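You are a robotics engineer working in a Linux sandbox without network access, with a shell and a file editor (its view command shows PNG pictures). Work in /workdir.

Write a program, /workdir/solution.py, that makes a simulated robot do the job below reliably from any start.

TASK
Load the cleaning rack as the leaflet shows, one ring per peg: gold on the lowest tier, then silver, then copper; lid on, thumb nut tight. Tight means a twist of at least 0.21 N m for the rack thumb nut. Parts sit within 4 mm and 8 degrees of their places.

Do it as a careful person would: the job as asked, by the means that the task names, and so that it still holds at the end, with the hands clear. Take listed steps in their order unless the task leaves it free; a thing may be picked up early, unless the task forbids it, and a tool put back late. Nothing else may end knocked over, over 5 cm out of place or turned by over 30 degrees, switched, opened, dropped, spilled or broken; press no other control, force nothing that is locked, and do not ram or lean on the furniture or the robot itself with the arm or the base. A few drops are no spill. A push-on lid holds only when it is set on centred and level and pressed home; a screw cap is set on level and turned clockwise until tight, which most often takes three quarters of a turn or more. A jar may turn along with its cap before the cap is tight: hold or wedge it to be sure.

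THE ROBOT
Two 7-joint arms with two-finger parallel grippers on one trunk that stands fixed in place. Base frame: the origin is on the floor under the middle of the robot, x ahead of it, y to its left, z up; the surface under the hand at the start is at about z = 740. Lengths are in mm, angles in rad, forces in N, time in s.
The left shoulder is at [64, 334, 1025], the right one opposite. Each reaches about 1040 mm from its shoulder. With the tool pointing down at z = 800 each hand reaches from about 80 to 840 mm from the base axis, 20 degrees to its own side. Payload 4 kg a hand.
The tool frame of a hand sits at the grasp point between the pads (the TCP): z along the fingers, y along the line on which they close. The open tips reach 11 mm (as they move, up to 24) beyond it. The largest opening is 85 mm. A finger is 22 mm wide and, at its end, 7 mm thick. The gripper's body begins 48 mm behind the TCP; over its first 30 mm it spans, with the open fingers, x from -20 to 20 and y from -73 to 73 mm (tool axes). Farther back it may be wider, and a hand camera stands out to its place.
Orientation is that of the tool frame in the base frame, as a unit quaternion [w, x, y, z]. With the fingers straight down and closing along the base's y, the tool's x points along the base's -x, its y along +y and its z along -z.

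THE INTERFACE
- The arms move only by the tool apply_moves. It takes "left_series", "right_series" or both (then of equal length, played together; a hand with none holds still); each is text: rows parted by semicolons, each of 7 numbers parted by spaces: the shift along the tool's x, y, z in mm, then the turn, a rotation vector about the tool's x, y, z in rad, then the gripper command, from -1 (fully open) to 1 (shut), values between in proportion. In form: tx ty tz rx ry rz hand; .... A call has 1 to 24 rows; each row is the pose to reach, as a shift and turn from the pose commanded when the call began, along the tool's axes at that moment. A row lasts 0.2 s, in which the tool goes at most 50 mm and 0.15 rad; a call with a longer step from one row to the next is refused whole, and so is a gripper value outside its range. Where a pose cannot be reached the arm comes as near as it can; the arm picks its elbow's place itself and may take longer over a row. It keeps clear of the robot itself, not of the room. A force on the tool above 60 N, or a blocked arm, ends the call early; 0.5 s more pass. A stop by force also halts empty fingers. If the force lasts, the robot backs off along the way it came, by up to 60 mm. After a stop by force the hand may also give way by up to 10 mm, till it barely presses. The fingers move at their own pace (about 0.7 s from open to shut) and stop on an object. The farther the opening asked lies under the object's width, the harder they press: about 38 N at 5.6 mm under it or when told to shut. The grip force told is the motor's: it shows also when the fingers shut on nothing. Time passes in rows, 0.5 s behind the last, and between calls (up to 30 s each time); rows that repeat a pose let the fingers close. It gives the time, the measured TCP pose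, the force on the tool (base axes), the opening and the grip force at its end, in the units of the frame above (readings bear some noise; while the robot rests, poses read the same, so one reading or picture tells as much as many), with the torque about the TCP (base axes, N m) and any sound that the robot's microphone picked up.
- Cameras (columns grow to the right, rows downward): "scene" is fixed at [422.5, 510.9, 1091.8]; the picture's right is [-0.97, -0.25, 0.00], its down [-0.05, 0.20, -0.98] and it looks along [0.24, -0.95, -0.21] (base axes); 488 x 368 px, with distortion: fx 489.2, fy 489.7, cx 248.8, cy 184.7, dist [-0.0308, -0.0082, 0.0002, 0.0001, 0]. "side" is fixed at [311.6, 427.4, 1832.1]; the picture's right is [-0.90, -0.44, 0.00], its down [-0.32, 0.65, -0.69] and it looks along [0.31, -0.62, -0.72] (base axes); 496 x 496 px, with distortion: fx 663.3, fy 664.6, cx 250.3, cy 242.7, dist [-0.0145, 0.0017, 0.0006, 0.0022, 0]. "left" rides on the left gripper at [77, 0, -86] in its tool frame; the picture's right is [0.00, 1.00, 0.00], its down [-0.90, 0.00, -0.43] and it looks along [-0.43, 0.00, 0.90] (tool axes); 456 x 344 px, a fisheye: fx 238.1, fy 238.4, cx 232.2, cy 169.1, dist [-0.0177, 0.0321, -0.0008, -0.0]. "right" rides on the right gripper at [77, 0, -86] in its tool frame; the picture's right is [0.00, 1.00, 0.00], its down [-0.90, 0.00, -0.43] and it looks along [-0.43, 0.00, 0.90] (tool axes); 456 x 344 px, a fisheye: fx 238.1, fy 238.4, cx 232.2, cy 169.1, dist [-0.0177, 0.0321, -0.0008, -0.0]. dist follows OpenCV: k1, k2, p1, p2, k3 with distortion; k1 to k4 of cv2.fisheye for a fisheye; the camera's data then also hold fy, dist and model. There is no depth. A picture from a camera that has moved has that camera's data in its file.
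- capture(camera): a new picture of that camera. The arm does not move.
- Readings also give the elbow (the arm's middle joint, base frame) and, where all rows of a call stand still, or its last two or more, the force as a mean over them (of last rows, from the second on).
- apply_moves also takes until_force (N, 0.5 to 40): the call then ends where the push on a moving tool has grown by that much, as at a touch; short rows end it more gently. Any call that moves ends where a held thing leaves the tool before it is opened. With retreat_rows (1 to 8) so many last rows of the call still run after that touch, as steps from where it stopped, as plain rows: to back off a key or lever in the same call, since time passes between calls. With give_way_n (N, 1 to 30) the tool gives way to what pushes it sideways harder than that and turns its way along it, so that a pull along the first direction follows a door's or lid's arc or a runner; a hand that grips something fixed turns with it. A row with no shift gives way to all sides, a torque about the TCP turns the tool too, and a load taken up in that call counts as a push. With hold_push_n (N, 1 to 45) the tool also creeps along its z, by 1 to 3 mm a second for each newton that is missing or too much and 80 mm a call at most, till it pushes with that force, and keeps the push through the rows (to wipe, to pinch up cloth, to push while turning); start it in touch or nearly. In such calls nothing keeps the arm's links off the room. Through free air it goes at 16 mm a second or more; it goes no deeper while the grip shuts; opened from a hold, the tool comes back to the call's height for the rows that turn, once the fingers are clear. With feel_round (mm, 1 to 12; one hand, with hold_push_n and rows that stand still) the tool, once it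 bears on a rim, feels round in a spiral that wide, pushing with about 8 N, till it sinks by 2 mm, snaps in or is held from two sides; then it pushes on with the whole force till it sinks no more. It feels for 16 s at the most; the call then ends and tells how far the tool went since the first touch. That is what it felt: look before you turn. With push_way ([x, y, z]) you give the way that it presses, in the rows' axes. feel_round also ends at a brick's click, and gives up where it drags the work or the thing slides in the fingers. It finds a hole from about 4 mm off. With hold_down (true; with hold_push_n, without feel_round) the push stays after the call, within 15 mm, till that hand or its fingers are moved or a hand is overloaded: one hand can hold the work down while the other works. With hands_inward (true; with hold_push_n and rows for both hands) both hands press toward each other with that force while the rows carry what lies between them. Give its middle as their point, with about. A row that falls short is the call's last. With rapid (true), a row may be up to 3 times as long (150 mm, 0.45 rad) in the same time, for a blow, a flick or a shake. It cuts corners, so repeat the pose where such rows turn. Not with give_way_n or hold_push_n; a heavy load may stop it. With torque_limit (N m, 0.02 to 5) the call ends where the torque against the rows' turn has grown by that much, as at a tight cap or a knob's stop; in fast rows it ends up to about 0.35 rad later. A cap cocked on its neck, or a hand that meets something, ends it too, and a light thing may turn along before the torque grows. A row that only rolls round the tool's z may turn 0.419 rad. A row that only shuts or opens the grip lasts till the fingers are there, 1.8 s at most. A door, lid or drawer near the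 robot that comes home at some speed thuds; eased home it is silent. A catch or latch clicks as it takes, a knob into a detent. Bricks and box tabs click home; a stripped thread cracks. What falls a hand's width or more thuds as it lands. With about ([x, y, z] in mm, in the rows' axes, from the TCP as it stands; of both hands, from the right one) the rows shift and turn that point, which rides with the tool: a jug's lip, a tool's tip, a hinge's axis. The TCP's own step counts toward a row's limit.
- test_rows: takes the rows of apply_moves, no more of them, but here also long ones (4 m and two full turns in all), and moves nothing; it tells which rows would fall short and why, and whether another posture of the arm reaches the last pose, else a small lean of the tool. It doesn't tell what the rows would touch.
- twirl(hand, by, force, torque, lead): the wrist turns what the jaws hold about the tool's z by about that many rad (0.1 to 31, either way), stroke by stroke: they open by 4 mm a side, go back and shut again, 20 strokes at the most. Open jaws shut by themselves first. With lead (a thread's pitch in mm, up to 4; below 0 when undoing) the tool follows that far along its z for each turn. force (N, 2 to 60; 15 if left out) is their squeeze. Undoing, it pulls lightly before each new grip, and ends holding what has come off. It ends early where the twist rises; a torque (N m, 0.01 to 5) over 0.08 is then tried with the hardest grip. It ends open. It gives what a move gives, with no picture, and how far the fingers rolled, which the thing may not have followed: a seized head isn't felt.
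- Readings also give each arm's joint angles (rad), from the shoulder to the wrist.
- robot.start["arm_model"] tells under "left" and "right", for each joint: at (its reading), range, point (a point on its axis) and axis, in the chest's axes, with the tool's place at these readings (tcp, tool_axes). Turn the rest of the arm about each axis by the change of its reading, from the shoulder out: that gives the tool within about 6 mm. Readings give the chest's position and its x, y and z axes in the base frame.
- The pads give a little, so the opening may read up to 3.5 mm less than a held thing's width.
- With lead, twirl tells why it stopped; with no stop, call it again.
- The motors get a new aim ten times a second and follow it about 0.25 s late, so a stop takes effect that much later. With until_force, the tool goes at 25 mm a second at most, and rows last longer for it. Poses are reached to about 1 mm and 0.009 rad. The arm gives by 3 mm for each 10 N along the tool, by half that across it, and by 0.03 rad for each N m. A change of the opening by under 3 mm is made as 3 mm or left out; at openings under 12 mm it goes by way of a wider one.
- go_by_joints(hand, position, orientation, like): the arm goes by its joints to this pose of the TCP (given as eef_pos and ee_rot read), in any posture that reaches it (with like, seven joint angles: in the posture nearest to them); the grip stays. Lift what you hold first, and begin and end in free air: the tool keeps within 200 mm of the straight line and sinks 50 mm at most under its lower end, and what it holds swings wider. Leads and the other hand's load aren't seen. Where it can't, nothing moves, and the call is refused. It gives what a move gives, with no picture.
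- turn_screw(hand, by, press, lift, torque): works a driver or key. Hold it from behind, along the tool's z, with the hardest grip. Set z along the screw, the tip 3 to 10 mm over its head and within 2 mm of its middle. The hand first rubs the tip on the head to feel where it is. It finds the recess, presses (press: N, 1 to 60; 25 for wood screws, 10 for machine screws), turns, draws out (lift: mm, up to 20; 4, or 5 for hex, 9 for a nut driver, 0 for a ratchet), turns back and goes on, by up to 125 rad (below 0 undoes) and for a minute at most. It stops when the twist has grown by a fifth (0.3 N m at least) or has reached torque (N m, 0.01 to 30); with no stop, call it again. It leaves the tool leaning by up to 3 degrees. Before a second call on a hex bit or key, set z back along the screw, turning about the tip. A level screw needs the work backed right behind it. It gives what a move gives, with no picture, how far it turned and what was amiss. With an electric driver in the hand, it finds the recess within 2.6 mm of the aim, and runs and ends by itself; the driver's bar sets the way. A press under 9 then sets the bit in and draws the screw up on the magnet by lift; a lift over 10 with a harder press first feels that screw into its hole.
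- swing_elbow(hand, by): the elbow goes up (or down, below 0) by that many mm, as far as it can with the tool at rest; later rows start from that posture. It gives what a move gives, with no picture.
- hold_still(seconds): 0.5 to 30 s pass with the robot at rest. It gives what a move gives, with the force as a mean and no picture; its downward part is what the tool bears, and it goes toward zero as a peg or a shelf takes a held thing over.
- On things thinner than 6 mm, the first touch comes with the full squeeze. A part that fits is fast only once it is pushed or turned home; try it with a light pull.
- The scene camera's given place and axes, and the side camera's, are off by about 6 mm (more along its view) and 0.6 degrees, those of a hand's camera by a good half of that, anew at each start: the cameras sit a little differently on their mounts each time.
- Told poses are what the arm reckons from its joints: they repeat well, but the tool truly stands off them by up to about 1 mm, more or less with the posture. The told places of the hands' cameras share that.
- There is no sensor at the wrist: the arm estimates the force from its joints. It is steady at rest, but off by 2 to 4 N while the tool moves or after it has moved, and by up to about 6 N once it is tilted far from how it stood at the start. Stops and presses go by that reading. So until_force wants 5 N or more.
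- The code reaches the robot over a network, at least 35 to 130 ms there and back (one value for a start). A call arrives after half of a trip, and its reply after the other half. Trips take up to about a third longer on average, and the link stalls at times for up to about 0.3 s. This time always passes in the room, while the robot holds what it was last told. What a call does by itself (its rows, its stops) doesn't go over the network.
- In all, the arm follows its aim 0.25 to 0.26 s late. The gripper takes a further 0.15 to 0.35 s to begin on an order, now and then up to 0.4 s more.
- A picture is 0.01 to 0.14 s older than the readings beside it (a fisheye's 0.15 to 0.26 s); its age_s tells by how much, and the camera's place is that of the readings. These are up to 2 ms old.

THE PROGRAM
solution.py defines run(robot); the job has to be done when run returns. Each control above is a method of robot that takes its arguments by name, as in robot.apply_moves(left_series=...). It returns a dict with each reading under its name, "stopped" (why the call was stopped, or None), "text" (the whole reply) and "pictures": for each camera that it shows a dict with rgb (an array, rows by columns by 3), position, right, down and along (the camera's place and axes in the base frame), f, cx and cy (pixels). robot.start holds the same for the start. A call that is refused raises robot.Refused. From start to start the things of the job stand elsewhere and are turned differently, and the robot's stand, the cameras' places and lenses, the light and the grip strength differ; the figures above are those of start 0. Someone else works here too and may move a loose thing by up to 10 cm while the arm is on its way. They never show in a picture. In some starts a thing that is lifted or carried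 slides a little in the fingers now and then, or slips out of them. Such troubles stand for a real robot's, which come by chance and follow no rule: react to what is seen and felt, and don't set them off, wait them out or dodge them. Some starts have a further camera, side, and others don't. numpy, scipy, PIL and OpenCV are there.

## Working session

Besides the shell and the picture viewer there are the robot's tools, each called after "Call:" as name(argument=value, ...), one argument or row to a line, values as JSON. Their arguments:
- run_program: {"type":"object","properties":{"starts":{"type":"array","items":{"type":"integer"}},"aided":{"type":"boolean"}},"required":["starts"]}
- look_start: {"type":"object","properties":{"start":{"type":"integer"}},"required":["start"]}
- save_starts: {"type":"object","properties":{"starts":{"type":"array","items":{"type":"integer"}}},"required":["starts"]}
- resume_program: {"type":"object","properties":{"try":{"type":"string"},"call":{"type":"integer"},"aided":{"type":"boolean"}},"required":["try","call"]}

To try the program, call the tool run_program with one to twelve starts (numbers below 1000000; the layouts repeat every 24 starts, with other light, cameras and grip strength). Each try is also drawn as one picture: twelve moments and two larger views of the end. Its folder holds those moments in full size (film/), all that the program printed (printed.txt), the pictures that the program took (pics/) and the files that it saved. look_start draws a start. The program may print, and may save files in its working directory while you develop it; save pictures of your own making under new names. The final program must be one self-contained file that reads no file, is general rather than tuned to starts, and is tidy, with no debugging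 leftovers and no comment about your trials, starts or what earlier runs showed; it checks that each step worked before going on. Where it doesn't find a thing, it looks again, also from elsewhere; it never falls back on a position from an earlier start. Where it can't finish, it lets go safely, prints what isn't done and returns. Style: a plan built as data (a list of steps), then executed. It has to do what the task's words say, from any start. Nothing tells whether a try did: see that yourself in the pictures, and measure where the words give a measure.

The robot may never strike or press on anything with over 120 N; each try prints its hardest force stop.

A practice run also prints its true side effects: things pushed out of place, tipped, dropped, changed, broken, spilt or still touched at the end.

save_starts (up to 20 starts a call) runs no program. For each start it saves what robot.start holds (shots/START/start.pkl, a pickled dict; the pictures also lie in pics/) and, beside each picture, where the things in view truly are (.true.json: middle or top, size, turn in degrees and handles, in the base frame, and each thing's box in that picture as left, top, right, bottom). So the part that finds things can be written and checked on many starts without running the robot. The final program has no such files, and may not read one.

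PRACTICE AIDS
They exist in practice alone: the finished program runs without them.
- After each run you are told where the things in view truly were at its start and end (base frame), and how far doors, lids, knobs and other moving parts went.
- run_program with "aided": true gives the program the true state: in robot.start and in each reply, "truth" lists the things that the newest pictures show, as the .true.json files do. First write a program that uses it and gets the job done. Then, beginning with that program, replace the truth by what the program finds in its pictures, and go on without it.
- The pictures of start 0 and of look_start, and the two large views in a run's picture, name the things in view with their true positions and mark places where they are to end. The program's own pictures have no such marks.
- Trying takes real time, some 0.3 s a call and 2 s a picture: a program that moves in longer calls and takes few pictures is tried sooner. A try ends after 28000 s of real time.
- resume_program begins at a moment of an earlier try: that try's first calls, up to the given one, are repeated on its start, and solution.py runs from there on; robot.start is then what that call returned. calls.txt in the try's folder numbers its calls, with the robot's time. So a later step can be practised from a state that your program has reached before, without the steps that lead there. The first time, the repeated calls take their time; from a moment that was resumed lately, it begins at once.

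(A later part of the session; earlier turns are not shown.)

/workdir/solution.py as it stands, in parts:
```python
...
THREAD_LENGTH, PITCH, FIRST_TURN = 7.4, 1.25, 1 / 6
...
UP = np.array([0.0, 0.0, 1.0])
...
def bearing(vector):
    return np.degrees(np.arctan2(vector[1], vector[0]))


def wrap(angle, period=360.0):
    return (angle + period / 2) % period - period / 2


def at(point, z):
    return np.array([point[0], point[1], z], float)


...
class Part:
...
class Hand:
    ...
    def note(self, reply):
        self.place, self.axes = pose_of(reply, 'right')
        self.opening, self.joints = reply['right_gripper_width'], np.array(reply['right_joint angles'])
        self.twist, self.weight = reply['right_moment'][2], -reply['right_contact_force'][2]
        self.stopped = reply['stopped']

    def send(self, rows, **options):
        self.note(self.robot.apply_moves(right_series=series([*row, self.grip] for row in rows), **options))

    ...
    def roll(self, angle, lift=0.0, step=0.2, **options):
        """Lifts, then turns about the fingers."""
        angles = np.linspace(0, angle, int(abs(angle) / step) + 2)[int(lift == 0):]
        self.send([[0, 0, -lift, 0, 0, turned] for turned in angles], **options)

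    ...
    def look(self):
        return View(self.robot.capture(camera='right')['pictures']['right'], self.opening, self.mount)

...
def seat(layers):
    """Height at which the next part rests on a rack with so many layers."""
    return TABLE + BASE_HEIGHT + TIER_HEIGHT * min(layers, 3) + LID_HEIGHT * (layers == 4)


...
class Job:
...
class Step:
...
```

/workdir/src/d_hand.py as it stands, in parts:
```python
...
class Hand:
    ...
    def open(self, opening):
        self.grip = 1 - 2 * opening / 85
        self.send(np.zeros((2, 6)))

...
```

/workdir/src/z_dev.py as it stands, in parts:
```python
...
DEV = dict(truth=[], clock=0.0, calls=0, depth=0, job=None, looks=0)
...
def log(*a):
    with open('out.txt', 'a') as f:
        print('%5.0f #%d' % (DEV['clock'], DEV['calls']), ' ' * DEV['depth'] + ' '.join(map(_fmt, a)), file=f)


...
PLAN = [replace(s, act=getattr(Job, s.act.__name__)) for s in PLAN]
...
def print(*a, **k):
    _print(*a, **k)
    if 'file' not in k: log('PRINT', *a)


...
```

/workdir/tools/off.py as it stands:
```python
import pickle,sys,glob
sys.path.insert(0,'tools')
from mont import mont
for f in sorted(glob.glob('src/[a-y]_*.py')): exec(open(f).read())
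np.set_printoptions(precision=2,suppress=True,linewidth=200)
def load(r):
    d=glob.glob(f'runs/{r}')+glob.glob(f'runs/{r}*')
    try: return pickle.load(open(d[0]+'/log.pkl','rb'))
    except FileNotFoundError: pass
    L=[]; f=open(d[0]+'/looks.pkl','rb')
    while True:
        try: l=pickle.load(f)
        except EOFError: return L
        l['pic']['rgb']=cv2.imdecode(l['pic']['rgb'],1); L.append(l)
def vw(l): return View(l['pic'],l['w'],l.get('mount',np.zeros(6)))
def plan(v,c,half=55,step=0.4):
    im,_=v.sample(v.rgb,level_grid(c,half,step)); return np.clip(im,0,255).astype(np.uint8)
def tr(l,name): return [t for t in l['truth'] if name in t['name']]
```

```bash
cd /workdir; for r in 064_start216003 064_start429511; do echo $r; awk '/capture/{if($1-p>40) print "gap", p, $1, $2; p=$1}' runs/$r/calls.txt; done; cat tools/t33.py | head -40; cat tools/t28.py | head -20; sed -n 45,78p src/z_dev.py
```

```text
064_start216003
gap 369 634 1053.0
gap 653 904 1314.4
064_start429511
gap 366 559 966.7
gap 578 842 1249.9
import re,glob,numpy as np,os
rows=[]
for r in sorted(glob.glob('runs/0[345]*')):
    if not os.path.exists(r+'/moves.txt') or 'tighten turns' not in open(r+'/out.txt').read(): continue
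    T=0; last=None; seq=[]; idle=[]
    for l in open(r+'/moves.txt'):
        if l.split()[2] not in('stroke','tighten'): continue
        h=float(re.search(r' h (\S+)',l).group(1))
        mz=float(re.search(r'mz (\S+)',l).group(1)); z=float(re.search(r'\[(.*?)\]',l).group(1).split()[2]); g=float(re.search(r' w \S+ (\S+)',l).group(1))
        if 'hold_push' in l:
            d=(last-h+20)%360-20; T+=d
            if d>0.5: seq.append((T,mz,z,g))
        else: idle.append(mz)
        last=h
    if not seq: continue
    s=np.array(seq); s[:,1]-=np.mean(idle)
    rows.append((r,s)); 
A=np.vstack([s[s[:,0]<2260] for r,s in rows if s[0,3]>30]); print(len(rows))
for lo in range(2100,2240,4):
    m=(A[:,0]>=lo)&(A[:,0]<lo+4)
    if m.sum(): print(lo,m.sum(),'%.3f +- %.3f'%(A[m,1].mean(),A[m,1].std()/np.sqrt(m.sum())),'sd %.2f'%A[m,1].std())
for r,s in rows:
    k=s[(s[:,0]>2165)&(s[:,0]<2300)]
    print(r[5:],'%.0f'%s[0,3],' '.join('%d:%.0f'%(a-2100,100*b) for a,b in k[:22,:2]))
"""true yaws of stand and stacked tiers at each inspect, when they change"""
exec(open('tools/off.py').read())
for r in sys.argv[1:]:
    L=load(r); last={}; out=[]
    for l in L:
        s=tr(l,'stand')
        if not s: continue
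        s=s[0]; cur={'S':s['yaw']}
        for t in l['truth']:
            if apart(t['centre'],s['centre'])<5 and t['name'] in('peg tier','rack lid') and t['centre'][2]<860: cur['T%d'%round((t['centre'][2]-736)/30)]=t['yaw']
        ch={k:v for k,v in cur.items() if k not in last or abs(wrap(v-last[k]))>=2}
        if ch: out.append('#%d '%l['call']+' '.join('%s%s'%(k,'%+d'%wrap(v-last[k]) if k in last else '=%d'%v) for k,v in ch.items())); last.update(ch)
    print(r,' | '.join(out),'  END',{k:int(v%120) for k,v in last.items()})
                moving = name == 'apply_moves' and j.load is not None and any(float(x) for x in rows[-1].split()[:6]) and float(rows[-1].split()[6]) > 0.99
                if moving and DEV['fate'] < len(rows):
                    k = int(DEV['fate']) + 1; w = j.hand.opening
                    s._r.apply_moves(right_series=';'.join(rows[:k]))
                    s._r.apply_moves(right_series='0 0 0 0 0 0 %.3f' % (1 - 2 * (w + 5) / 85))
                    r = dict(s._r.apply_moves(right_series='0 0 0 0 0 0 1; 0 0 0 0 0 0 1')); r['stopped'] = 'INJECTED drop'; DEV['fate'] = 1e9
                    DEV['calls'] += 2; log('DROP', j.load.kind, 'at', pose_of(r, 'right')[0] + pose_of(r, 'right')[1] @ j.load.place - at(j.rack.place, 740), DEV.get('tag'))
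                else:
                    if moving: DEV['fate'] -= len(rows)
                    r = getattr(s._r, name)(**kw)
            except s._r.Refused as e:
                log('REFUSED', name, str(e)[:300]); raise
            DEV['calls'] += 1; DEV['clock'] = r.get('clock', DEV['clock'])
            if name == 'capture':
                DEV['truth'] = r.get('truth') or []
                h = DEV['job'].hand; pic = dict(r['pictures']['right']); pic['rgb'] = cv2.imencode('.png', pic['rgb'])[1]
                with open('looks.pkl', 'ab') as f:
                    pickle.dump(dict(tag=DEV.get('tag'), pic=pic, p=h.place, R=h.axes, w=h.opening, truth=DEV['truth'], mount=h.mount, call=DEV['calls']), f)
                DEV['looks'] += 1
            else:
                extra = [l[:200] for l in r['text'].split('\n') if l and not l.startswith(('left', 'right_', 'chest', 'clock', 'right joints', 'truth'))]
                p, R = pose_of(r, 'right')
                with open('moves.txt', 'a') as f:
                    print('%6.1f #%d' % (r['clock'], DEV['calls']), DEV.get('tag'), 'n', kw.get('right_series', '').count(';') + 1, p, 'h %.0f l %.0f' % (wrap(bearing(R[:, 0]) - radial(p)), np.degrees(np.arccos(min(1, -R[2, 2])))),
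                          'q', np.degrees(r['right_joint angles']).round().astype(int), 'f', np.array(r['right_contact_force']), 'mz', r['right_moment'][2], 'w', r['right_gripper_width'], r['right_gripper_force'],
                          {k: v for k, v in kw.items() if 'series' not in k and k not in ('push_way', 'like', 'position', 'orientation')} or '', r['stopped'] or '', extra or '', file=f)
                if (r['stopped'] and 'until_force' not in kw) or [l for l in extra if not l.startswith('stopped')]:
                    log('NOTE', r['stopped'] or '', str(extra)[:300])
            return r
        return call


def _trace(cls, name, after=None, show=True):
    fn = getattr(cls, name)
```

```bash
cd /workdir; cat > tools/probe_tight.py <<'E'

def _yaws(job, tag=''):
    job.hand.look()
    t = {x['name']: x for x in DEV['truth']}
    g = lambda n, k: t[n][k] if n in t else None
    log('YAW', tag, 'nut', g('rack thumb nut', 'yaw'), g('rack thumb nut', 'centre'), 'lid', g('rack lid', 'yaw'), 'stand', g('cleaning rack stand', 'yaw'))

def RESUME(job):
    job.hand.grip = 0.0
    job.hand.look()
    s = [x for x in DEV['truth'] if x['name'] == 'rack lid'][0]['centre']
    job.layers, job.nut_on, job.turns = 4, True, FIRST_TURN
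    job.rack = Part('lid', at(s, seat(3)), 1.0, UP); job.rod = job.rack.place
    job.hand.mount = np.array([0, 0, 1e-3, 0, 0, 0])
    del PLAN[:[s.goal for s in PLAN].index('thumb nut tight')]
    _yaws(job, 'start')

_stroke = Job.stroke
def _s(self, idle):
    r = _stroke(self, idle)
    log('stroke', r, 'idle', idle, 'turns', self.turns, 'z', self.hand.place[2], 'q7', self.hand.joints[6])
    _yaws(self)
    return r
Job.stroke = _s
ATTEMPTS = 1
E
python3 tools/build.py; cat tools/probe_tight.py >> solution.py; sed -n 125,172p src/z_dev.py
```

```text
dev 1307 lines


def carry_out(job, step):
    log('==', step.goal)
    with open('states.pkl', 'ab') as f:
        pickle.dump((step.goal, DEV['calls'], {k: ([vars(p) for p in v] if k == 'loose' else vars(v) if isinstance(v, Part) else v) for k, v in vars(job).items() if k not in ('robot', 'hand')}, job.hand.mount, job.hand.grip), f)
    return _carry_out(job, step)


def print(*a, **k):
    _print(*a, **k)
    if 'file' not in k: log('PRINT', *a)


def run(robot):
    t = time.process_time()
    try:
        _run(Proxy(robot))
    except Exception:
        log('CRASH', traceback.format_exc()); raise
    log('END looks', DEV['looks'], 'cpu', time.process_time() - t)


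RESUME = None


def _plant(job, metal, r, a):
    job.bring_forward(job.nearest_peg()); job.fetch('ring', metal); job.inspect()
    swing = job.nearest_peg(); heading = radial(job.rack.place) + swing + a
    h = radial(job.rack.place) + np.clip(swing + a, -60, 60)
    job.carry(job.rack.place - r * spoke(heading) + (PLATE + 50) * UP, h)
    job.hand.lower(42, 3, 5)
    job.let_go(6)
    job.survey(); job.inspect()


def _shove(self, x, y):
    self.inspect(); hand = self.hand; spot = np.array([x, y, 0.])
    self.pinch(at(self.rod, seat(4) + 2), Grasp(radial(self.rod), 2 * ROD_RADIUS))
    lifted = hand.place + 14 * UP
    hand.follow((lifted, hand.axes), (lifted, hand.axes), (lifted + at(spot - self.rod, 0), hand.axes), step=5)
    hand.lower(15, 2, 7); self.let_go(); self.survey()


def _hide(job):
    job.fetch('ring', 'gold'); hand = job.hand; axes = attitude(10, LEAN)
    hand.travel(np.array([772., -412., 775.]) - axes @ job.load.place, axes); hand.lower(38, 4, 7); job.let_go(8)
    _shove(job, 700, -402); job.inspect()
```

Call:
resume_program(
  try="064_start429511",
  call=366,
  aided=true,
)

```text
start 429511: the program ran to its end; ended at 980 s after 226 calls; force stops 0; side effects: none; picture: runs/065_start429511/film.png
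truly, at the start (base frame, mm): cleaning rack stand middle [676.0, -356.0, 807.0], turned -100.0 degrees; peg tier middle [556.0, -538.0, 756.0], turned -142.0 degrees; plain gold ring middle [640.0, -128.0, 760.0], turned -90.0 degrees; plain gold ring middle [695.0, -232.0, 760.0], turned -90.0 degrees; plain gold ring middle [749.0, -180.0, 760.0], turned -121.0 degrees; peg tier middle [692.0, -487.0, 756.0], turned -72.0 degrees; plain silver ring middle [640.0, -180.0, 760.0], turned -90.0 degrees; plain silver ring middle [695.0, -128.0, 760.0], turned -90.0 degrees; plain silver ring middle [750.0, -232.0, 760.0], turned -90.0 degrees; peg tier middle [820.0, -495.0, 756.0], turned -40.0 degrees; plain copper ring middle [640.0, -232.0, 760.0], turned -90.0 degrees; plain copper ring middle [695.0, -180.0, 760.0], turned -90.0 degrees; plain copper ring middle [750.0, -130.0, 760.0], turned -99.0 degrees; rack lid middle [539.0, -341.0, 749.0], turned 19.0 degrees; rack thumb nut middle [841.0, -263.0, 749.0], turned -113.0 degrees; rouge bar middle [585.0, -15.0, 767.0], turned -96.0 degrees
truly, at the end (base frame, mm): cleaning rack stand middle [678.0, -357.0, 807.0], turned -104.0 degrees; peg tier middle [678.0, -358.0, 829.0], turned 80.0 degrees; plain gold ring middle [666.0, -329.0, 759.0], turned 155.0 degrees; plain gold ring middle [709.0, -360.0, 759.0], turned 81.0 degrees; plain gold ring middle [660.0, -383.0, 759.0], turned -70.0 degrees; peg tier middle [678.0, -357.0, 767.0], turned -157.0 degrees; plain silver ring middle [667.0, -329.0, 790.0], turned -158.0 degrees; plain silver ring middle [659.0, -382.0, 790.0], turned -38.0 degrees; plain silver ring middle [709.0, -361.0, 790.0], turned 87.0 degrees; peg tier middle [678.0,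 -357.0, 798.0], turned -158.0 degrees; plain copper ring middle [709.0, -363.0, 821.0], turned 82.0 degrees; plain copper ring middle [667.0, -329.0, 821.0], turned 156.0 degrees; plain copper ring middle [658.0, -381.0, 821.0], turned -97.0 degrees; rack lid middle [678.0, -358.0, 853.0], turned 20.0 degrees; rack thumb nut middle [678.0, -357.0, 871.0], turned -140.0 degrees; transformer cover middle [565.0, -670.0, 766.0], turned -90.0 degrees
thumb nut tight: not yet (the check failed)
Not done: thumb nut tight
```

Call:
resume_program(
  try="064_start216003",
  call=369,
  aided=true,
)

```text
start 216003: the program ran to its end; ended at 914 s after 124 calls; force stops 0; side effects: none; picture: runs/066_start216003/film.png
truly, at the start (base frame, mm): cleaning rack stand middle [714.0, -352.0, 807.0], turned -75.0 degrees; peg tier middle [567.0, -548.0, 756.0], turned 100.0 degrees; plain gold ring middle [640.0, -128.0, 760.0], turned -90.0 degrees; plain gold ring middle [695.0, -232.0, 760.0], turned -90.0 degrees; plain gold ring middle [750.0, -180.0, 760.0], turned -90.0 degrees; peg tier middle [705.0, -495.0, 756.0], turned -65.0 degrees; plain silver ring middle [640.0, -180.0, 760.0], turned -90.0 degrees; plain silver ring middle [695.0, -128.0, 760.0], turned -90.0 degrees; plain silver ring middle [750.0, -232.0, 760.0], turned -90.0 degrees; peg tier middle [820.0, -495.0, 756.0], turned -40.0 degrees; plain copper ring middle [640.0, -232.0, 760.0], turned -90.0 degrees; plain copper ring middle [695.0, -180.0, 760.0], turned -90.0 degrees; plain copper ring middle [750.0, -128.0, 760.0], turned -90.0 degrees; rack lid middle [585.0, -341.0, 749.0], turned -96.0 degrees; rack thumb nut middle [575.0, -237.0, 749.0], turned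 -109.0 degrees; rouge bar middle [585.0, -15.0, 767.0], turned -96.0 degrees
truly, at the end (base frame, mm): cleaning rack stand middle [726.0, -350.0, 807.0], turned -82.0 degrees; peg tier middle [726.0, -350.0, 829.0], turned -37.0 degrees; plain gold ring middle [714.0, -321.0, 759.0], turned 152.0 degrees; plain gold ring middle [706.0, -374.0, 759.0], turned -38.0 degrees; plain gold ring middle [757.0, -353.0, 759.0], turned 35.0 degrees; peg tier middle [726.0, -350.0, 767.0], turned -159.0 degrees; plain silver ring middle [715.0, -322.0, 790.0], turned 156.0 degrees; plain silver ring middle [707.0, -374.0, 790.0], turned -38.0 degrees; plain silver ring middle [757.0, -354.0, 790.0], turned 87.0 degrees; peg tier middle [726.0, -350.0, 798.0], turned -159.0 degrees; plain copper ring middle [757.0, -353.0, 821.0], turned 38.0 degrees; plain copper ring middle [707.0, -375.0, 821.0], turned -82.0 degrees; plain copper ring middle [713.0, -322.0, 821.0], turned 157.0 degrees; rack lid middle [725.0, -350.0, 853.0], turned -97.0 degrees; rack thumb nut middle [726.0, -350.0, 871.0], turned -147.0 degrees; transformer cover middle [565.0, -670.0, 766.0], turned -90.0 degrees
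The rack is loaded and the nut took 0.27 N m.
```

```bash
cd /workdir; cp versions_final_b.py solution.py; for r in 065_start429511 066_start216003; do echo $r; grep -E "stroke|YAW" runs/$r/out.txt | paste - - | sed -E 's/ +/ /g' | cut -c1-200; done; awk '$3=="stroke"||$3=="tighten"' runs/065_start429511/moves.txt | sed -E 's/ q \[[^]]*\]//; s/ +/ /g' | cut -c1-95 | sed -n 28,75p
```

```text
065_start429511
 0 #2 YAW start nut -166.00 (677.00, -357.00, 878.00) lid 24.00 stand -101.00	 706 #10 stroke -0.03 idle 0.09 turns 0.86 z 889.00 q7 -2.25
 706 #11 YAW nut -54.00 (677.00, -357.00, 877.00) lid 24.00 stand -101.00	 723 #17 stroke -0.00 idle 0.07 turns 1.59 z 883.10 q7 -2.25
 723 #18 YAW nut 45.00 (677.00, -357.00, 876.00) lid 24.00 stand -101.00	 740 #24 stroke -0.01 idle 0.09 turns 2.30 z 882.50 q7 -2.26
 740 #25 YAW nut 150.00 (677.00, -357.00, 875.00) lid 24.00 stand -101.00	 758 #31 stroke 0.01 idle 0.05 turns 3.02 z 884.40 q7 -2.25
 758 #32 YAW nut -108.00 (677.00, -357.00, 875.00) lid 24.00 stand -102.00	 776 #38 stroke -0.01 idle 0.05 turns 3.76 z 882.40 q7 -2.25
 776 #39 YAW nut -13.00 (677.00, -357.00, 874.00) lid 24.00 stand -102.00	 794 #45 stroke -0.01 idle 0.03 turns 4.48 z 882.30 q7 -2.25
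 794 #46 YAW nut 89.00 (677.00, -357.00, 873.00) lid 24.00 stand -102.00	 811 #52 stroke 0.01 idle 0.03 turns 5.20 z 882.90 q7 -2.25
 811 #53 YAW nut -172.00 (677.00, -357.00, 872.00) lid 24.00 stand -102.00	 837 #73 stroke -0.01 idle 0.02 turns 5.93 z 881.90 q7 -2.21
 837 #74 YAW nut -70.00 (678.00, -357.00, 871.00) lid 24.00 stand -102.00	 865 #101 stroke 0.22 idle 0.02 turns 6.23 z 877.70 q7 0.07
 865 #102 YAW nut -129.00 (678.00, -357.00, 871.00) lid 23.00 stand -102.00	 887 #125 stroke 0.26 idle 0.02 turns 6.40 z 877.80 q7 1.07
 887 #126 YAW nut -133.00 (678.00, -357.00, 871.00) lid 22.00 stand -103.00	 904 #143 stroke 0.27 idle 0.02 turns 6.55 z 877.70 q7 1.30
 904 #144 YAW nut -134.00 (678.00, -357.00, 871.00) lid 22.00 stand -103.00	 929 #171 stroke 0.17 idle 0.03 turns 6.70 z 876.60 q7 1.36
 929 #172 YAW nut -136.00 (678.00, -358.00, 871.00) lid 21.00 stand -104.00	 950 #195 stroke 0.21 idle 0.02 turns 6.87 z 878.20 q7 1.24
 950 #196 YAW nut -138.00 (678.00, -358.00, 871.00) lid 20.00 stand -104.00	 968 #216 stroke 0.15 idle 0.03 turns 7.05 z 878.00 q7 1.22
 968 #217 YAW nut -140.00 (678.00, -357.00, 871.00) lid 20.00 stand -104.00	
066_start216003
 0 #2 YAW start nut 179.00 (726.00, -349.00, 878.00) lid -95.00 stand -81.00	 733 #10 stroke 0.05 idle -0.05 turns 0.86 z 889.10 q7 -2.28
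 733 #11 YAW nut -70.00 (726.00, -349.00, 877.00) lid -95.00 stand -81.00	 751 #17 stroke 0.03 idle -0.00 turns 1.59 z 883.90 q7 -2.28
 751 #18 YAW nut 28.00 (726.00, -349.00, 876.00) lid -95.00 stand -81.00	 769 #24 stroke 0.01 idle 0.00 turns 2.32 z 883.80 q7 -2.28
 769 #25 YAW nut 125.00 (726.00, -349.00, 875.00) lid -95.00 stand -81.00	 787 #31 stroke -0.01 idle 0.03 turns 3.05 z 883.20 q7 -2.28
 787 #32 YAW nut -135.00 (726.00, -349.00, 875.00) lid -95.00 stand -81.00	 804 #38 stroke 0.01 idle 0.03 turns 3.78 z 883.20 q7 -2.29
 804 #39 YAW nut -38.00 (726.00, -350.00, 874.00) lid -95.00 stand -81.00	 822 #45 stroke -0.02 idle 0.02 turns 4.51 z 883.60 q7 -2.28
 822 #46 YAW nut 57.00 (726.00, -350.00, 873.00) lid -95.00 stand -81.00	 840 #52 stroke 0.02 idle 0.02 turns 5.23 z 884.10 q7 -2.28
 840 #53 YAW nut 159.00 (726.00, -350.00, 872.00) lid -95.00 stand -81.00	 866 #74 stroke 0.01 idle 0.02 turns 5.95 z 883.30 q7 -2.22
 866 #75 YAW nut -99.00 (726.00, -350.00, 871.00) lid -96.00 stand -81.00	 905 #116 stroke 0.35 idle 0.01 turns 6.24 z 877.70 q7 0.26
 905 #117 YAW nut -147.00 (726.00, -350.00, 871.00) lid -97.00 stand -82.00	
 765.5 #34 tighten n 13 [ 676.9 -358.1 884.4] h 136 l 0 f [-1. 2.6 0.4] mz -0.02 w 44.8 0.0 
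 767.0 #35 tighten n 2 [ 677.4 -357.8 884.3] h 136 l 0 f [1.1 2.6 0.9] mz 0.04 w 30.1 23.1 
 768.4 #36 tighten n 4 [ 677.3 -357.9 884.1] h 135 l 0 f [-2. 1.8 8.4] mz 0.02 w 30.1 23.0 {'ho
 775.2 #37 tighten n 21 [ 677.2 -357.4 882.5] h -105 l 0 f [-3.2 3.1 7.4] mz -0.02 w 30.1 22.5 
 776.4 #38 tighten n 3 [ 677.3 -357.5 882.4] h -129 l 0 f [-2.2 3.3 7.2] mz 0.05 w 30.1 22.8 {'
 778.2 #40 tighten n 2 [ 677.3 -357.5 882.4] h -129 l 0 f [-0.3 1.4 -0.2] mz 0.06 w 44.8 0.0 
 783.2 #41 tighten n 13 [ 677.2 -357.5 884.9] h 131 l 0 f [-0.9 2.2 1.6] mz -0.13 w 44.8 0.0 
 784.6 #42 tighten n 2 [ 677. -357.7 884.1] h 131 l 0 f [0.4 2.5 1. ] mz -0.13 w 30.4 22.8 
 785.9 #43 tighten n 4 [ 677. -357.7 884.1] h 131 l 0 f [-2.2 2.4 8.3] mz -0.14 w 30.4 23.1 {'h
 792.6 #44 tighten n 21 [ 676.9 -357.8 882.6] h -105 l 0 f [-1.8 2.6 8.3] mz -0.01 w 30.1 22.6 
 793.8 #45 tighten n 3 [ 677. -357.8 882.3] h -130 l 0 f [-3.3 2.8 7.2] mz 0.03 w 30.1 23.0 {'h
 795.6 #47 tighten n 2 [ 676.9 -357.9 882.3] h -130 l 0 f [-0.9 2.6 -0.9] mz 0.01 w 44.8 0.0 
 800.6 #48 tighten n 13 [ 676.9 -358.3 884.4] h 130 l 0 f [0. 2.4 0.2] mz -0.05 w 44.8 0.0 
 802.0 #49 tighten n 2 [ 677.1 -357.8 884.4] h 130 l 0 f [ 2.3 2.3 -0.1] mz -0.04 w 30.4 23.0 
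 803.3 #50 tighten n 4 [ 677.4 -357.8 884.3] h 130 l 0 f [-0.6 0.9 8.4] mz -0.02 w 30.4 23.3 {'
 810.0 #51 tighten n 21 [ 677.2 -357.1 883. ] h -105 l 0 f [-0.9 2.2 7. ] mz 0.03 w 30.1 22.3 {
 811.1 #52 tighten n 3 [ 677.4 -357.1 882.9] h -130 l 0 f [-3.1 2. 9. ] mz 0.06 w 30.1 22.8 {'h
 813.0 #54 tighten n 2 [ 677.4 -357.2 882.9] h -130 l 0 f [-1.3 1.2 1. ] mz 0.02 w 44.8 0.2 
 818.0 #55 tighten n 13 [ 676. -358.3 883.5] h 131 l 0 f [-1.6 0.9 0.3] mz -0.06 w 44.8 0.0 
 819.5 #56 tighten n 2 [ 677.3 -357.8 884. ] h 131 l 0 f [0.2 2.2 1. ] mz -0.07 w 30.4 22.8 
 820.9 #57 tighten n 4 [ 677.3 -357.8 884. ] h 131 l 0 f [-0.9 2.6 8.1] mz -0.1 w 30.4 22.9 {'h
 824.4 #58 tighten n 10 [ 677.3 -357.7 883.3] h 17 l 0 f [-4.2 2.1 8.9] mz 0.0 w 30.4 22.8 {'ho
 825.2 #59 tighten n 1 [ 677.3 -357.7 883.1] h 7 l 0 f [-3.1 3.5 8.9] mz -0.13 w 30.4 23.0 {'ho
 826.2 #60 tighten n 1 [ 677.4 -357.7 883. ] h -2 l 0 f [-1.6 2.9 6.2] mz 0.16 w 30.4 23.0 {'ho
 827.0 #61 tighten n 1 [ 677.4 -357.8 882.9] h -12 l 0 f [-2.6 3.5 7.9] mz 0.07 w 30.4 22.5 {'h
 827.8 #62 tighten n 1 [ 677.4 -357.8 882.8] h -22 l 0 f [-2.3 2.9 8.7] mz 0.16 w 30.4 22.9 {'h
 828.6 #63 tighten n 1 [ 677.5 -357.7 882.8] h -32 l 0 f [-1.8 2.1 7.6] mz -0.08 w 30.4 22.2 {'
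 829.5 #64 tighten n 1 [ 677.5 -357.8 882.7] h -41 l 0 f [-2.2 2. 6.5] mz 0.05 w 30.4 23.0 {'ho
 830.3 #65 tighten n 1 [ 677.4 -357.8 882.6] h -51 l 0 f [-1.4 4. 8.7] mz 0.05 w 30.4 22.7 {'ho
 831.1 #66 tighten n 1 [ 677.5 -357.9 882.5] h -61 l 0 f [0. 3.5 7.7] mz 0.05 w 30.4 23.2 {'hol
 831.9 #67 tighten n 1 [ 677.4 -357.9 882.5] h -70 l 0 f [-1.8 2.4 8.9] mz 0.06 w 30.4 22.4 {'h
 832.7 #68 tighten n 1 [ 677.4 -357.9 882.5] h -80 l 0 f [-3.1 1.2 8.9] mz -0.04 w 30.4 22.6 {'
 833.5 #69 tighten n 1 [ 677.4 -357.9 882.4] h -90 l 0 f [-1.8 1.8 6.2] mz -0.05 w 30.4 23.1 {'
 834.4 #70 tighten n 1 [ 677.4 -357.9 882.3] h -100 l 0 f [-1.7 3.2 6.6] mz 0.0 w 30.4 22.4 {'h
 835.2 #71 tighten n 1 [ 677.3 -357.9 882. ] h -109 l 0 f [-2.4 1.7 6.7] mz -0.09 w 30.4 23.1 {
 836.0 #72 tighten n 1 [ 677.3 -357.9 882. ] h -119 l 0 f [-3.8 2.8 9.6] mz 0.21 w 30.4 22.6 {'
 836.8 #73 tighten n 1 [ 677.3 -357.9 881.9] h -129 l 0 f [-4.9 3.8 6.2] mz -0.02 w 30.4 23.1 {
 838.6 #75 tighten n 2 [ 677.3 -357.9 881.8] h -129 l 0 f [-2.4 3.2 -0.8] mz -0.06 w 44.8 0.1 
 843.6 #76 tighten n 13 [ 676.4 -358. 884.4] h 130 l 0 f [-1.5 1.9 -0.7] mz 0.1 w 44.8 0.1 
 845.6 #77 tighten n 2 [ 677. -357.3 884.8] h 129 l 0 f [0.9 2.6 0. ] mz 0.08 w 30.4 23.0 
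 847.0 #78 tighten n 4 [ 677. -357.3 884.8] h 129 l 0 f [-0.8 2.8 8.5] mz 0.07 w 30.4 23.2 {'ho
 847.8 #79 tighten n 1 [ 677.1 -357.2 884.7] h 120 l 0 f [-1.8 2.7 8.4] mz 0.07 w 30.4 22.3 {'h
 848.6 #80 tighten n 1 [ 677.2 -357.3 884.6] h 110 l 0 f [-0.8 3. 6.6] mz 0.12 w 30.4 22.6 {'ho
 849.4 #81 tighten n 1 [ 677.3 -357.3 884.5] h 101 l 0 f [-2.7 3.4 9.1] mz 0.11 w 30.4 22.7 {'h
 850.2 #82 tighten n 1 [ 677.4 -357.2 884.5] h 91 l 0 f [-0.5 2.9 7.8] mz 0.08 w 30.4 22.6 {'ho
 851.0 #83 tighten n 1 [ 677.6 -357.4 884.2] h 81 l 0 f [-0.9 3.4 8.2] mz 0.16 w 30.4 23.4 {'ho
 851.8 #84 tighten n 1 [ 677.3 -358.3 882.8] h 71 l 0 f [-0.8 2.1 5.6] mz 0.03 w 30.1 22.9 {'ho
 852.6 #85 tighten n 1 [ 677.1 -358.4 882.3] h 62 l 0 f [-0.3 1.7 7.7] mz 0.17 w 29.6 22.9 {'ho
```

```bash
cd /workdir; cat > /tmp/st.py <<'E'
import re,sys,numpy as np
for r in sys.argv[1:]:
    print(r); cur=[]; 
    for l in open('runs/'+r+'/moves.txt'):
        if l.split()[2] not in('stroke','tighten'): continue
        h=float(re.search(r' h (\S+)',l).group(1)); mz=float(re.search(r'mz (\S+)',l).group(1)); z=float(re.search(r'\[(.*?)\]',l).group(1).split()[2]); w=float(re.search(r' w (\S+)',l).group(1))
        if 'hold_push' in l: cur.append((h,mz,z,w))
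        elif cur:
            if len(cur)>5:
                print(' h ',' '.join('%4d'%c[0] for c in cur)); print(' mz',' '.join('%4d'%round(100*c[1]) for c in cur),'| open %d'%round(100*mz)); print(' z ',' '.join('%4.1f'%(c[2]-870) for c in cur)); print(' w ',' '.join('%4.1f'%(c[3]) for c in cur))
            cur=[]
E
python3 /tmp/st.py 065_start429511 | sed -n 6,25p; python3 /tmp/st.py 066_start216003 | tail -4; python3 tools/t33.py | head -36 | tail -26; cat tools/t18.py | head -20
```

```text
 h   129  120  110  101   91   81   71   62   52   50   48   46   44   42   40   38   36   34   32   30   28   26   24   22
 mz    7    7   12   11    8   16    3   17   31   29   22   22   26   36   24   20   20   20   19   13   25   32   25   26 | open 10
 z  14.8 14.7 14.6 14.5 14.5 14.2 12.8 12.3 12.0 11.9 11.7 11.4 11.0 10.7 10.4 10.2  9.9  9.5  9.3  9.0  9.1  8.9  8.1  7.7
 w  30.4 30.4 30.4 30.4 30.4 30.4 30.1 29.6 30.1 30.1 30.1 30.4 30.4 30.4 30.4 30.1 30.1 30.1 29.6 30.1 30.1 30.1 30.1 30.4
 h   149  140  138  136  134  132  130  128  118  116  114  112  110  100   98   97   95   93   91   88
 mz   -9   32   26   22   26   17   16   13   31   31   30    9   19   13   18   25   29   38   26   22 | open 2
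 z  14.9 13.5 13.3 13.0 12.7 12.5 12.2 12.3 11.1 10.9 10.7 10.4 10.2  8.7  8.6  8.5  8.2  8.3  8.0  7.8
 w  30.4 30.1 30.1 30.4 30.4 30.4 30.4 30.4 29.6 30.1 30.1 30.1 30.4 30.1 30.1 29.6 29.6 30.1 30.1 30.1
 h   158  149  139  137  135  133  131  129  120  110  108  105  104  102
 mz    5   14   21   25   28   28   16   13   14   32   29   28   29   29 | open 14
 z  14.9 13.3 12.4 12.2 12.0 11.8 11.6 11.2 10.0  9.2  8.9  8.6  8.3  7.7
 w  30.1 30.4 29.6 30.1 30.1 30.1 30.4 30.4 30.1 30.1 30.4 30.4 30.4 30.4
 h   159  149  147  145  143  141  139  137  135  133  131  129  127  125  123  121  119  117  115  113  111  109  107  105
 mz    9   30   19   28   26   17   14   17   26   42   28   15   19   21   15   23   21   21   26   24   23   28   18    3 | open -8
 z  13.9 12.4 12.1 11.8 11.6 11.4 11.4 11.1 10.9 10.4 10.1  9.7  9.4  9.2  9.0  8.7  8.5  8.2  8.0  7.8  7.6  7.4  7.1  6.6
 w  30.1 30.4 30.4 30.4 30.1 30.1 30.1 29.6 30.1 30.1 30.1 30.4 30.4 30.4 30.4 30.1 30.1 30.1 29.6 29.6 30.1 30.1 30.1 30.1
 h   159  149  139  137  135  134  132  129  127  125  123  121  119  110  108  106  103  101   99   97
 mz   -4   21   16   19   22   28   26   10   21   28   17   13   12   19   36   25   27   22   18   21 | open 4
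 z  15.2 14.2 12.9 12.8 12.6 12.5 12.3 12.1 11.8 11.5 11.1 10.8 10.6  9.5  9.4  9.2  8.8  8.5  8.3  8.2
 w  30.1 30.4 30.1 30.1 29.6 30.1 30.1 30.1 30.4 30.4 30.4 30.4 30.4 30.1 30.1 30.1 30.4 30.4 30.4 30.4
 h   133  124  114  104  102  101   91   89   87   85   83   81   79   76   75   73   71   68   66   64   62   60   58   57   54   52   50   48   46   44   42   40   38   36   34   33   31   28
 mz   -5    2   17   22   11    6   31   34   19   29   29   32   28   15   21   20   35    9   27   13   27   28   16   28   28   17   25   27   19   24   32   25   23   32   32   32   42   41 | open 14
 z  14.2 14.1 13.9 13.8 13.6 13.5 13.3 13.2 13.1 12.9 12.8 12.7 12.5 12.2 12.0 11.7 11.9 11.6 11.3 11.2 11.0 10.8 10.6 10.4 10.3 10.1  9.7  9.5  9.2  9.1  8.9  8.7  8.5  8.4  8.2  8.1  8.0  7.7
 w  30.4 30.4 30.4 30.0 30.0 30.0 29.7 30.0 30.0 30.0 30.0 30.0 30.0 30.4 30.4 30.4 30.4 30.4 30.0 30.0 30.0 30.0 29.7 30.0 30.0 30.0 30.4 30.4 30.4 30.4 30.0 30.0 30.0 29.7 29.7 30.0 30.0 30.0
2136 2 0.244 +- 0.108 sd 0.15
2140 16 0.110 +- 0.041 sd 0.17
2144 7 0.179 +- 0.041 sd 0.11
2148 10 0.130 +- 0.036 sd 0.11
2152 15 0.077 +- 0.020 sd 0.08
2156 9 0.111 +- 0.025 sd 0.07
2160 17 0.086 +- 0.013 sd 0.05
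2164 3 0.042 +- 0.029 sd 0.05
2168 12 0.154 +- 0.027 sd 0.09
2172 15 0.177 +- 0.020 sd 0.08
2176 14 0.231 +- 0.016 sd 0.06
2180 33 0.266 +- 0.015 sd 0.08
2184 35 0.281 +- 0.015 sd 0.09
2188 27 0.335 +- 0.016 sd 0.08
2192 23 0.305 +- 0.021 sd 0.10
2196 11 0.311 +- 0.035 sd 0.12
2200 7 0.305 +- 0.055 sd 0.14
2204 6 0.319 +- 0.041 sd 0.10
2208 4 0.381 +- 0.016 sd 0.03
2212 2 0.153 +- 0.081 sd 0.12
2216 2 0.198 +- 0.057 sd 0.08
2220 2 0.368 +- 0.000 sd 0.00
2224 2 0.073 +- 0.053 sd 0.07
2236 2 0.378 +- 0.014 sd 0.02
030_start1 30 66:14 75:20 78:15 79:15 81:17 84:26 85:37 87:35 89:32 91:34
030_start16 35 71:29 72:26 75:16 76:20 79:19 80:15 82:20 84:20 86:20 89:23 90:29 92:24 94:35 96:33 98:37
exec(open('tools/off.py').read())
import glob
for r in sys.argv[1:]:
    L=load(r); out=[]
    for l in L:
        T={t['name']:t for t in l['truth']}
        n=T.get('rack thumb nut'); s=T.get('cleaning rack stand')
        if n and s and n['centre'][2]>860 and np.hypot(*(np.array(n['centre'])-s['centre'])[:2])<2 and n['centre'][2]<882:
            v=(l['call'],n['foot_top_z'][0],round((n['yaw']-s['yaw'])%360,1),s['yaw'])
            if not out or abs(out[-1][2]-v[2])>0.6: out.append(v)
    print(r,out)
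```

```bash
cd /workdir; grep -l "twirl" runs/*/solution.py | head -20; for f in $(grep -l "twirl" runs/*/solution.py | head -8); do d=$(dirname $f); echo "== $d"; grep -n "twirl" $f | cut -c1-200 | head -4; grep -ih "twirl\|twist\|rolled" $d/printed.txt $d/out.txt $d/moves.txt 2>/dev/null | cut -c1-420 | head -6; done
```

```text
runs/012_start10/solution.py
runs/016_start2/solution.py
runs/017_start2/solution.py
== runs/012_start10
289:        r = A.take(robot.twirl(hand='right', by=6.28, force=15, torque=0.3, lead=1.0)); A.say('twirl'); A.trace(); print(r['clock'], {k: v for k, v in r.items() if not k.startswith(('left', 'right
twirl    p [ 722.  -375.   894.1] f [ 0.6 -2.2  0.5] m [ 0.47 -0.04  0.07] w 45.1 0.1  ['fingers rolled: 6.283', 'strokes: 4']
215.7 {'stopped': None, 'clock': 215.7, 'fingers rolled': 6.283, 'strokes': 4}
twirl    p [ 721.9 -375.1  893.5] f [ 1.3 -1.4  0.3] m [0.1  0.21 0.02] w 45.1 0.1  ['fingers rolled: 6.283', 'strokes: 4']
249.1 {'stopped': None, 'clock': 249.1, 'fingers rolled': 6.283, 'strokes': 4}
twirl    p [ 721.7 -375.   891.9] f [ 0.  -0.8 -0.1] m [ 0.22 -0.07 -0.06] w 45.1 0.0  ['fingers rolled: 6.283', 'strokes: 4']
282.2 {'stopped': None, 'clock': 282.2, 'fingers rolled': 6.283, 'strokes': 4}
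== runs/016_start2
343:    r = A.take(robot.twirl(hand='right', by=31, force=10, lead=1.25)); A.say('twirl'); A.trace()
twirl    p [ 741.8 -329.   891.8] f [-0.9 -1.8  0. ] m [ 0.23 -0.12 -0.05] w 44.6 0.1  ['fingers rolled: 15.533', 'strokes: 6']
== runs/017_start2
285:        r = A.take(robot.twirl(hand='right', by=by, force=10, lead=1.25)); A.say('twirl'); print(*yaws())
twirl    p [ 741.5 -328.6  889.7] f [ 0.  -1.4 -0.5] m [0.36 0.08 0.08] w 44.6 0.0  ['fingers rolled: 13.998', 'strokes: 6']
twirl    p [ 740.  -325.7  889.3] f [-0.2 -2.  -0.4] m [ 0.33 -0.03  0.11] w 44.6 0.0  ['fingers rolled: 4.992', 'strokes: 4']
```

```bash
cd /workdir; awk '$2>830 && $2<848' runs/065_start429511/calls.txt; grep -n "#7[3-8] " runs/065_start429511/moves.txt | cut -c1-150; cat > tools/probe_twirl.py <<'E'

def _yaws(job, tag=''):
    job.hand.look()
    t = {x['name']: x for x in DEV['truth']}
    g = lambda n, k: t[n][k] if n in t else np.nan
    log('YAW', tag, 'rel', wrap(g('rack thumb nut', 'yaw') - g('cleaning rack stand', 'yaw')), 'lid', g('rack lid', 'yaw'), 'stand', g('cleaning rack stand', 'yaw'), g('cleaning rack stand', 'centre'))

def _probe(job):
    hand = job.hand; hand.grip = 1 - 90 / 85
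    _yaws(job, 'start')
    for k in range(2):
        r = job.robot.twirl(hand='right', by=2.0, force=60, torque=0.3); hand.note(r)
        log('twirl', [l for l in r['text'].split('\n') if not l.startswith(('left', 'chest', 'truth'))])
        _yaws(job, 'twirl')
PLAN[:] = [Step('probe', _probe)]
Job.withdraw = lambda self: None
ATTEMPTS = 1
E
python3 tools/build.py; cat tools/probe_twirl.py >> solution.py
```

```text
431 830.3 s apply_moves
432 831.1 s apply_moves
433 831.9 s apply_moves
434 832.7 s apply_moves
435 833.5 s apply_moves
436 834.4 s apply_moves
437 835.2 s apply_moves
438 836.0 s apply_moves
439 836.8 s apply_moves
440 836.8 s capture
441 838.6 s apply_moves
442 843.6 s apply_moves
443 845.6 s apply_moves
444 847.0 s apply_moves
445 847.8 s apply_moves
64: 836.8 #73 tighten n 1 [ 677.3 -357.9  881.9] h -129 l 0 q [  -1   50    3   60   -3   70 -127] f [-4.9  3.8  6.2] mz -0.02 w 30.4 23.1 {'hold_push
65: 838.6 #75 tighten n 2 [ 677.3 -357.9  881.8] h -129 l 0 q [  -1   50    3   60   -3   70 -127] f [-2.4  3.2 -0.8] mz -0.06 w 44.8 0.1   
66: 843.6 #76 tighten n 13 [ 676.4 -358.   884.4] h 130 l 0 q [-25  63 -63  59  53  84 103] f [-1.5  1.9 -0.7] mz 0.1 w 44.8 0.1   
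67: 845.6 #77 tighten n 2 [ 677.  -357.3  884.8] h 129 l 0 q [-25  63 -63  58  52  84 103] f [0.9 2.6 0. ] mz 0.08 w 30.4 23.0   
68: 847.0 #78 tighten n 4 [ 677.  -357.3  884.8] h 129 l 0 q [-25  63 -63  58  52  83 103] f [-0.8  2.8  8.5] mz 0.07 w 30.4 23.2 {'hold_push_n': 8.0}
dev 1307 lines
```

Call:
resume_program(
  try="065_start429511",
  call=442,
  aided=true,
)

```text
start 429511: the program ran to its end; ended at 862 s after 5 calls; force stops 0; side effects: none; picture: runs/067_start429511/film.png
truly, at the start (base frame, mm): cleaning rack stand middle [676.0, -356.0, 807.0], turned -100.0 degrees; peg tier middle [556.0, -538.0, 756.0], turned -142.0 degrees; plain gold ring middle [640.0, -128.0, 760.0], turned -90.0 degrees; plain gold ring middle [695.0, -232.0, 760.0], turned -90.0 degrees; plain gold ring middle [749.0, -180.0, 760.0], turned -121.0 degrees; peg tier middle [692.0, -487.0, 756.0], turned -72.0 degrees; plain silver ring middle [640.0, -180.0, 760.0], turned -90.0 degrees; plain silver ring middle [695.0, -128.0, 760.0], turned -90.0 degrees; plain silver ring middle [750.0, -232.0, 760.0], turned -90.0 degrees; peg tier middle [820.0, -495.0, 756.0], turned -40.0 degrees; plain copper ring middle [640.0, -232.0, 760.0], turned -90.0 degrees; plain copper ring middle [695.0, -180.0, 760.0], turned -90.0 degrees; plain copper ring middle [750.0, -130.0, 760.0], turned -99.0 degrees; rack lid middle [539.0, -341.0, 749.0], turned 19.0 degrees; rack thumb nut middle [841.0, -263.0, 749.0], turned -113.0 degrees; rouge bar middle [585.0, -15.0, 767.0], turned -96.0 degrees
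truly, at the end (base frame, mm): cleaning rack stand middle [678.0, -356.0, 807.0], turned 122.0 degrees; peg tier middle [678.0, -356.0, 829.0], turned -53.0 degrees; plain gold ring middle [708.0, -368.0, 759.0], turned 21.0 degrees; plain gold ring middle [653.0, -376.0, 759.0], turned -53.0 degrees; plain gold ring middle [673.0, -325.0, 759.0], turned 157.0 degrees; peg tier middle [678.0, -357.0, 767.0], turned 69.0 degrees; plain silver ring middle [707.0, -368.0, 790.0], turned 69.0 degrees; plain silver ring middle [673.0, -326.0, 790.0], turned -171.0 degrees; plain silver ring middle [653.0, -376.0, 790.0], turned -47.0 degrees; peg tier middle [678.0, -356.0, 798.0], turned 68.0 degrees; plain copper ring middle [653.0, -376.0, 821.0], turned -51.0 degrees; plain copper ring middle [706.0, -368.0, 821.0], turned 24.0 degrees; plain copper ring middle [674.0, -326.0, 821.0], turned 130.0 degrees; rack lid middle [678.0, -356.0, 853.0], turned -113.0 degrees; rack thumb nut middle [678.0, -356.0, 871.0], turned 94.0 degrees; rack leaflet middle [991.0, -347.0, 873.0], turned -89.0 degrees
The rack is loaded and the nut took 0.00 N m.
```

```bash
cd /workdir; cp versions_final_b.py solution.py; cut -c1-900 runs/067_start429511/out.txt; cut -c1-300 runs/067_start429511/moves.txt
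```

```text
    0 #0 == probe
    0 #1 YAW start rel 32.00 lid 24.00 stand -102.00 (678.00, -357.00, 807.00)
  852 #2 NOTE  ['fingers rolled: 2.007', 'strokes: 2']
  852 #2 twirl (clock: 852.2, right_eef_pos: [678.3, -358.5, 885.2], right_ee_rot: [-0.003, 0.994, 0.113, 0.001], right_contact_force: [-0.2, 2.4, 0.3], right_mean force: [-0.02, 2.65, 0.01], right_moment: [-0.41, 0.11, -0.09], right_gripper_width: 44.8, right_gripper_force: 0.0, right_joint angles: [-0.19, 0.897, -0.326, 1.023, 0.26, 1.258, 0.126], right_elbow: [380.0, -396.9, 1289.0], fingers rolled: 2.007, strokes: 2)
  852 #3 YAW twirl rel -21.00 lid -18.00 stand -144.00 (678.00, -358.00, 807.00)
  862 #4 NOTE  ['fingers rolled: 2.007', 'strokes: 2']
  862 #4 twirl (clock: 862.0, right_eef_pos: [677.4, -357.9, 886.2], right_ee_rot: [0.001, -0.631, 0.775, 0.0], right_contact_force: [-0.5, 2.9, -0.7], right_mean force: [-0.68, 2.5, -2.25], right_moment: [-0.43, -0.12, 0.1], right_gripper_width: 44.8, right_gripper_force: 0.1, right_joint angles: [0.075, 0.869, 0.279, 1.045, -0.227, 1.251, -1.595], right_elbow: [382.0, -312.3, 1295.1], fingers rolled: 2.007, strokes: 2)
  862 #5 YAW twirl rel -28.00 lid -113.00 stand 122.00 (678.00, -356.00, 807.00)
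  862 #5 PRINT The rack is loaded and the nut took 0.00 N m.
  862 #5 END looks 3 cpu 0.11
 852.2 #2 None n 1 [ 678.3 -358.5  885.2] h 15 l 0 q [-11  51 -19  59  15  72   7] f [-0.2  2.4  0.3] mz -0.09 w 44.8 0.0 {'hand': 'right', 'by': 2.0, 'force': 60, 'torque': 0.3}  ['fingers rolled: 2.007', 'strokes: 2']
 862.0 #4 None n 1 [ 677.4 -357.9  886.2] h -99 l 0 q [  4  50  16  60 -13  72 -91] f [-0.5  2.9 -0.7] mz 0.1 w 44.8 0.1 {'hand': 'right', 'by': 2.0, 'force': 60, 'torque': 0.3}  ['fingers rolled: 2.007', 'strokes: 2']
```

```bash
cd /workdir; cat > tools/probe_press.py <<'E'

def _yaws(job, tag=''):
    job.hand.look()
    t = {x['name']: x for x in DEV['truth']}
    g = lambda n, k: t[n][k] if n in t else np.nan
    log('YAW', tag, 'rel', wrap(g('rack thumb nut', 'yaw') - g('cleaning rack stand', 'yaw')), 'lid', g('rack lid', 'yaw'), 'stand', g('cleaning rack stand', 'yaw'), g('cleaning rack stand', 'centre'))

def _probe(job):
    hand = job.hand; hand.grip = 1 - 90 / 85
    _yaws(job, 'start')
    height = seat(4) + 25
    for press in PRESSES:
        idle = []
        hand.roll(hand.joints[6] - 2.3, height - hand.place[2], 0.4)
        for k in range(6):
            hand.roll(0.05); idle.append(hand.twist)
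        hand.open(0)
        o = dict(hold_push_n=press) if press else {}
        if press: hand.send(np.zeros((4, 6)), **o)
        z0 = hand.place[2]; tw = []; fz = []; a0 = bearing(hand.axes[:, 0])
        hand.roll(0.3, **o)
        while len(tw) < 24 and hand.place[2] > 877.5:
            hand.roll(0.05, **o); tw.append(hand.twist); fz.append(-hand.weight)
        log('P', press, 'idle %.3f' % np.mean(idle), 'twist %.3f n %d' % (np.mean(tw), len(tw)), 'fz %.1f' % np.mean(fz), 'sank', z0 - hand.place[2], 'turned', wrap(a0 - bearing(hand.axes[:, 0])), 'grip', hand.opening)
        hand.open(45)
        _yaws(job, 'after')
PLAN[:] = [Step('probe', _probe)]
Job.withdraw = lambda self: None
ATTEMPTS = 1
E
python3 tools/build.py; cat tools/probe_press.py >> solution.py; echo "PRESSES = (0, 0, 0, 2, 4, 6, 8, 0)" >> solution.py
```

```text
dev 1307 lines
```

Call:
resume_program(
  try="065_start429511",
  call=442,
  aided=true,
)

```text
start 429511: the program ran to its end; ended at 1072 s after 268 calls; force stops 0; side effects: none; picture: runs/068_start429511/film.png
truly, at the start (base frame, mm): cleaning rack stand middle [676.0, -356.0, 807.0], turned -100.0 degrees; peg tier middle [556.0, -538.0, 756.0], turned -142.0 degrees; plain gold ring middle [640.0, -128.0, 760.0], turned -90.0 degrees; plain gold ring middle [695.0, -232.0, 760.0], turned -90.0 degrees; plain gold ring middle [749.0, -180.0, 760.0], turned -121.0 degrees; peg tier middle [692.0, -487.0, 756.0], turned -72.0 degrees; plain silver ring middle [640.0, -180.0, 760.0], turned -90.0 degrees; plain silver ring middle [695.0, -128.0, 760.0], turned -90.0 degrees; plain silver ring middle [750.0, -232.0, 760.0], turned -90.0 degrees; peg tier middle [820.0, -495.0, 756.0],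 turned -40.0 degrees; plain copper ring middle [640.0, -232.0, 760.0], turned -90.0 degrees; plain copper ring middle [695.0, -180.0, 760.0], turned -90.0 degrees; plain copper ring middle [750.0, -130.0, 760.0], turned -99.0 degrees; rack lid middle [539.0, -341.0, 749.0], turned 19.0 degrees; rack thumb nut middle [841.0, -263.0, 749.0], turned -113.0 degrees; rouge bar middle [585.0, -15.0, 767.0], turned -96.0 degrees
truly, at the end (base frame, mm): cleaning rack stand middle [676.0, -355.0, 807.0], turned -72.0 degrees; peg tier middle [677.0, -355.0, 829.0], turned 112.0 degrees; plain gold ring middle [651.0, -337.0, 759.0], turned -174.0 degrees; plain gold ring middle [675.0, -386.0, 759.0], turned -38.0 degrees; peg tier middle [677.0, -355.0, 767.0], turned -125.0 degrees; plain silver ring middle [652.0, -337.0, 790.0], turned -126.0 degrees; plain silver ring middle [673.0, -386.0, 790.0], turned -6.0 degrees; plain silver ring middle [705.0, -342.0, 790.0], turned 119.0 degrees; peg tier middle [677.0, -355.0, 798.0], turned -127.0 degrees; plain copper ring middle [705.0, -344.0, 821.0], turned 113.0 degrees; plain copper ring middle [652.0, -337.0, 821.0], turned -172.0 degrees; plain copper ring middle [672.0, -386.0, 821.0], turned -65.0 degrees; rack lid middle [677.0, -355.0, 853.0], turned 52.0 degrees; rack thumb nut middle [676.0, -355.0, 871.0], turned -106.0 degrees; rack leaflet middle [991.0, -347.0, 873.0], turned -89.0 degrees; transformer cover middle [565.0, -670.0, 766.0], turned -90.0 degrees
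The rack is loaded and the nut took 0.00 N m.
```

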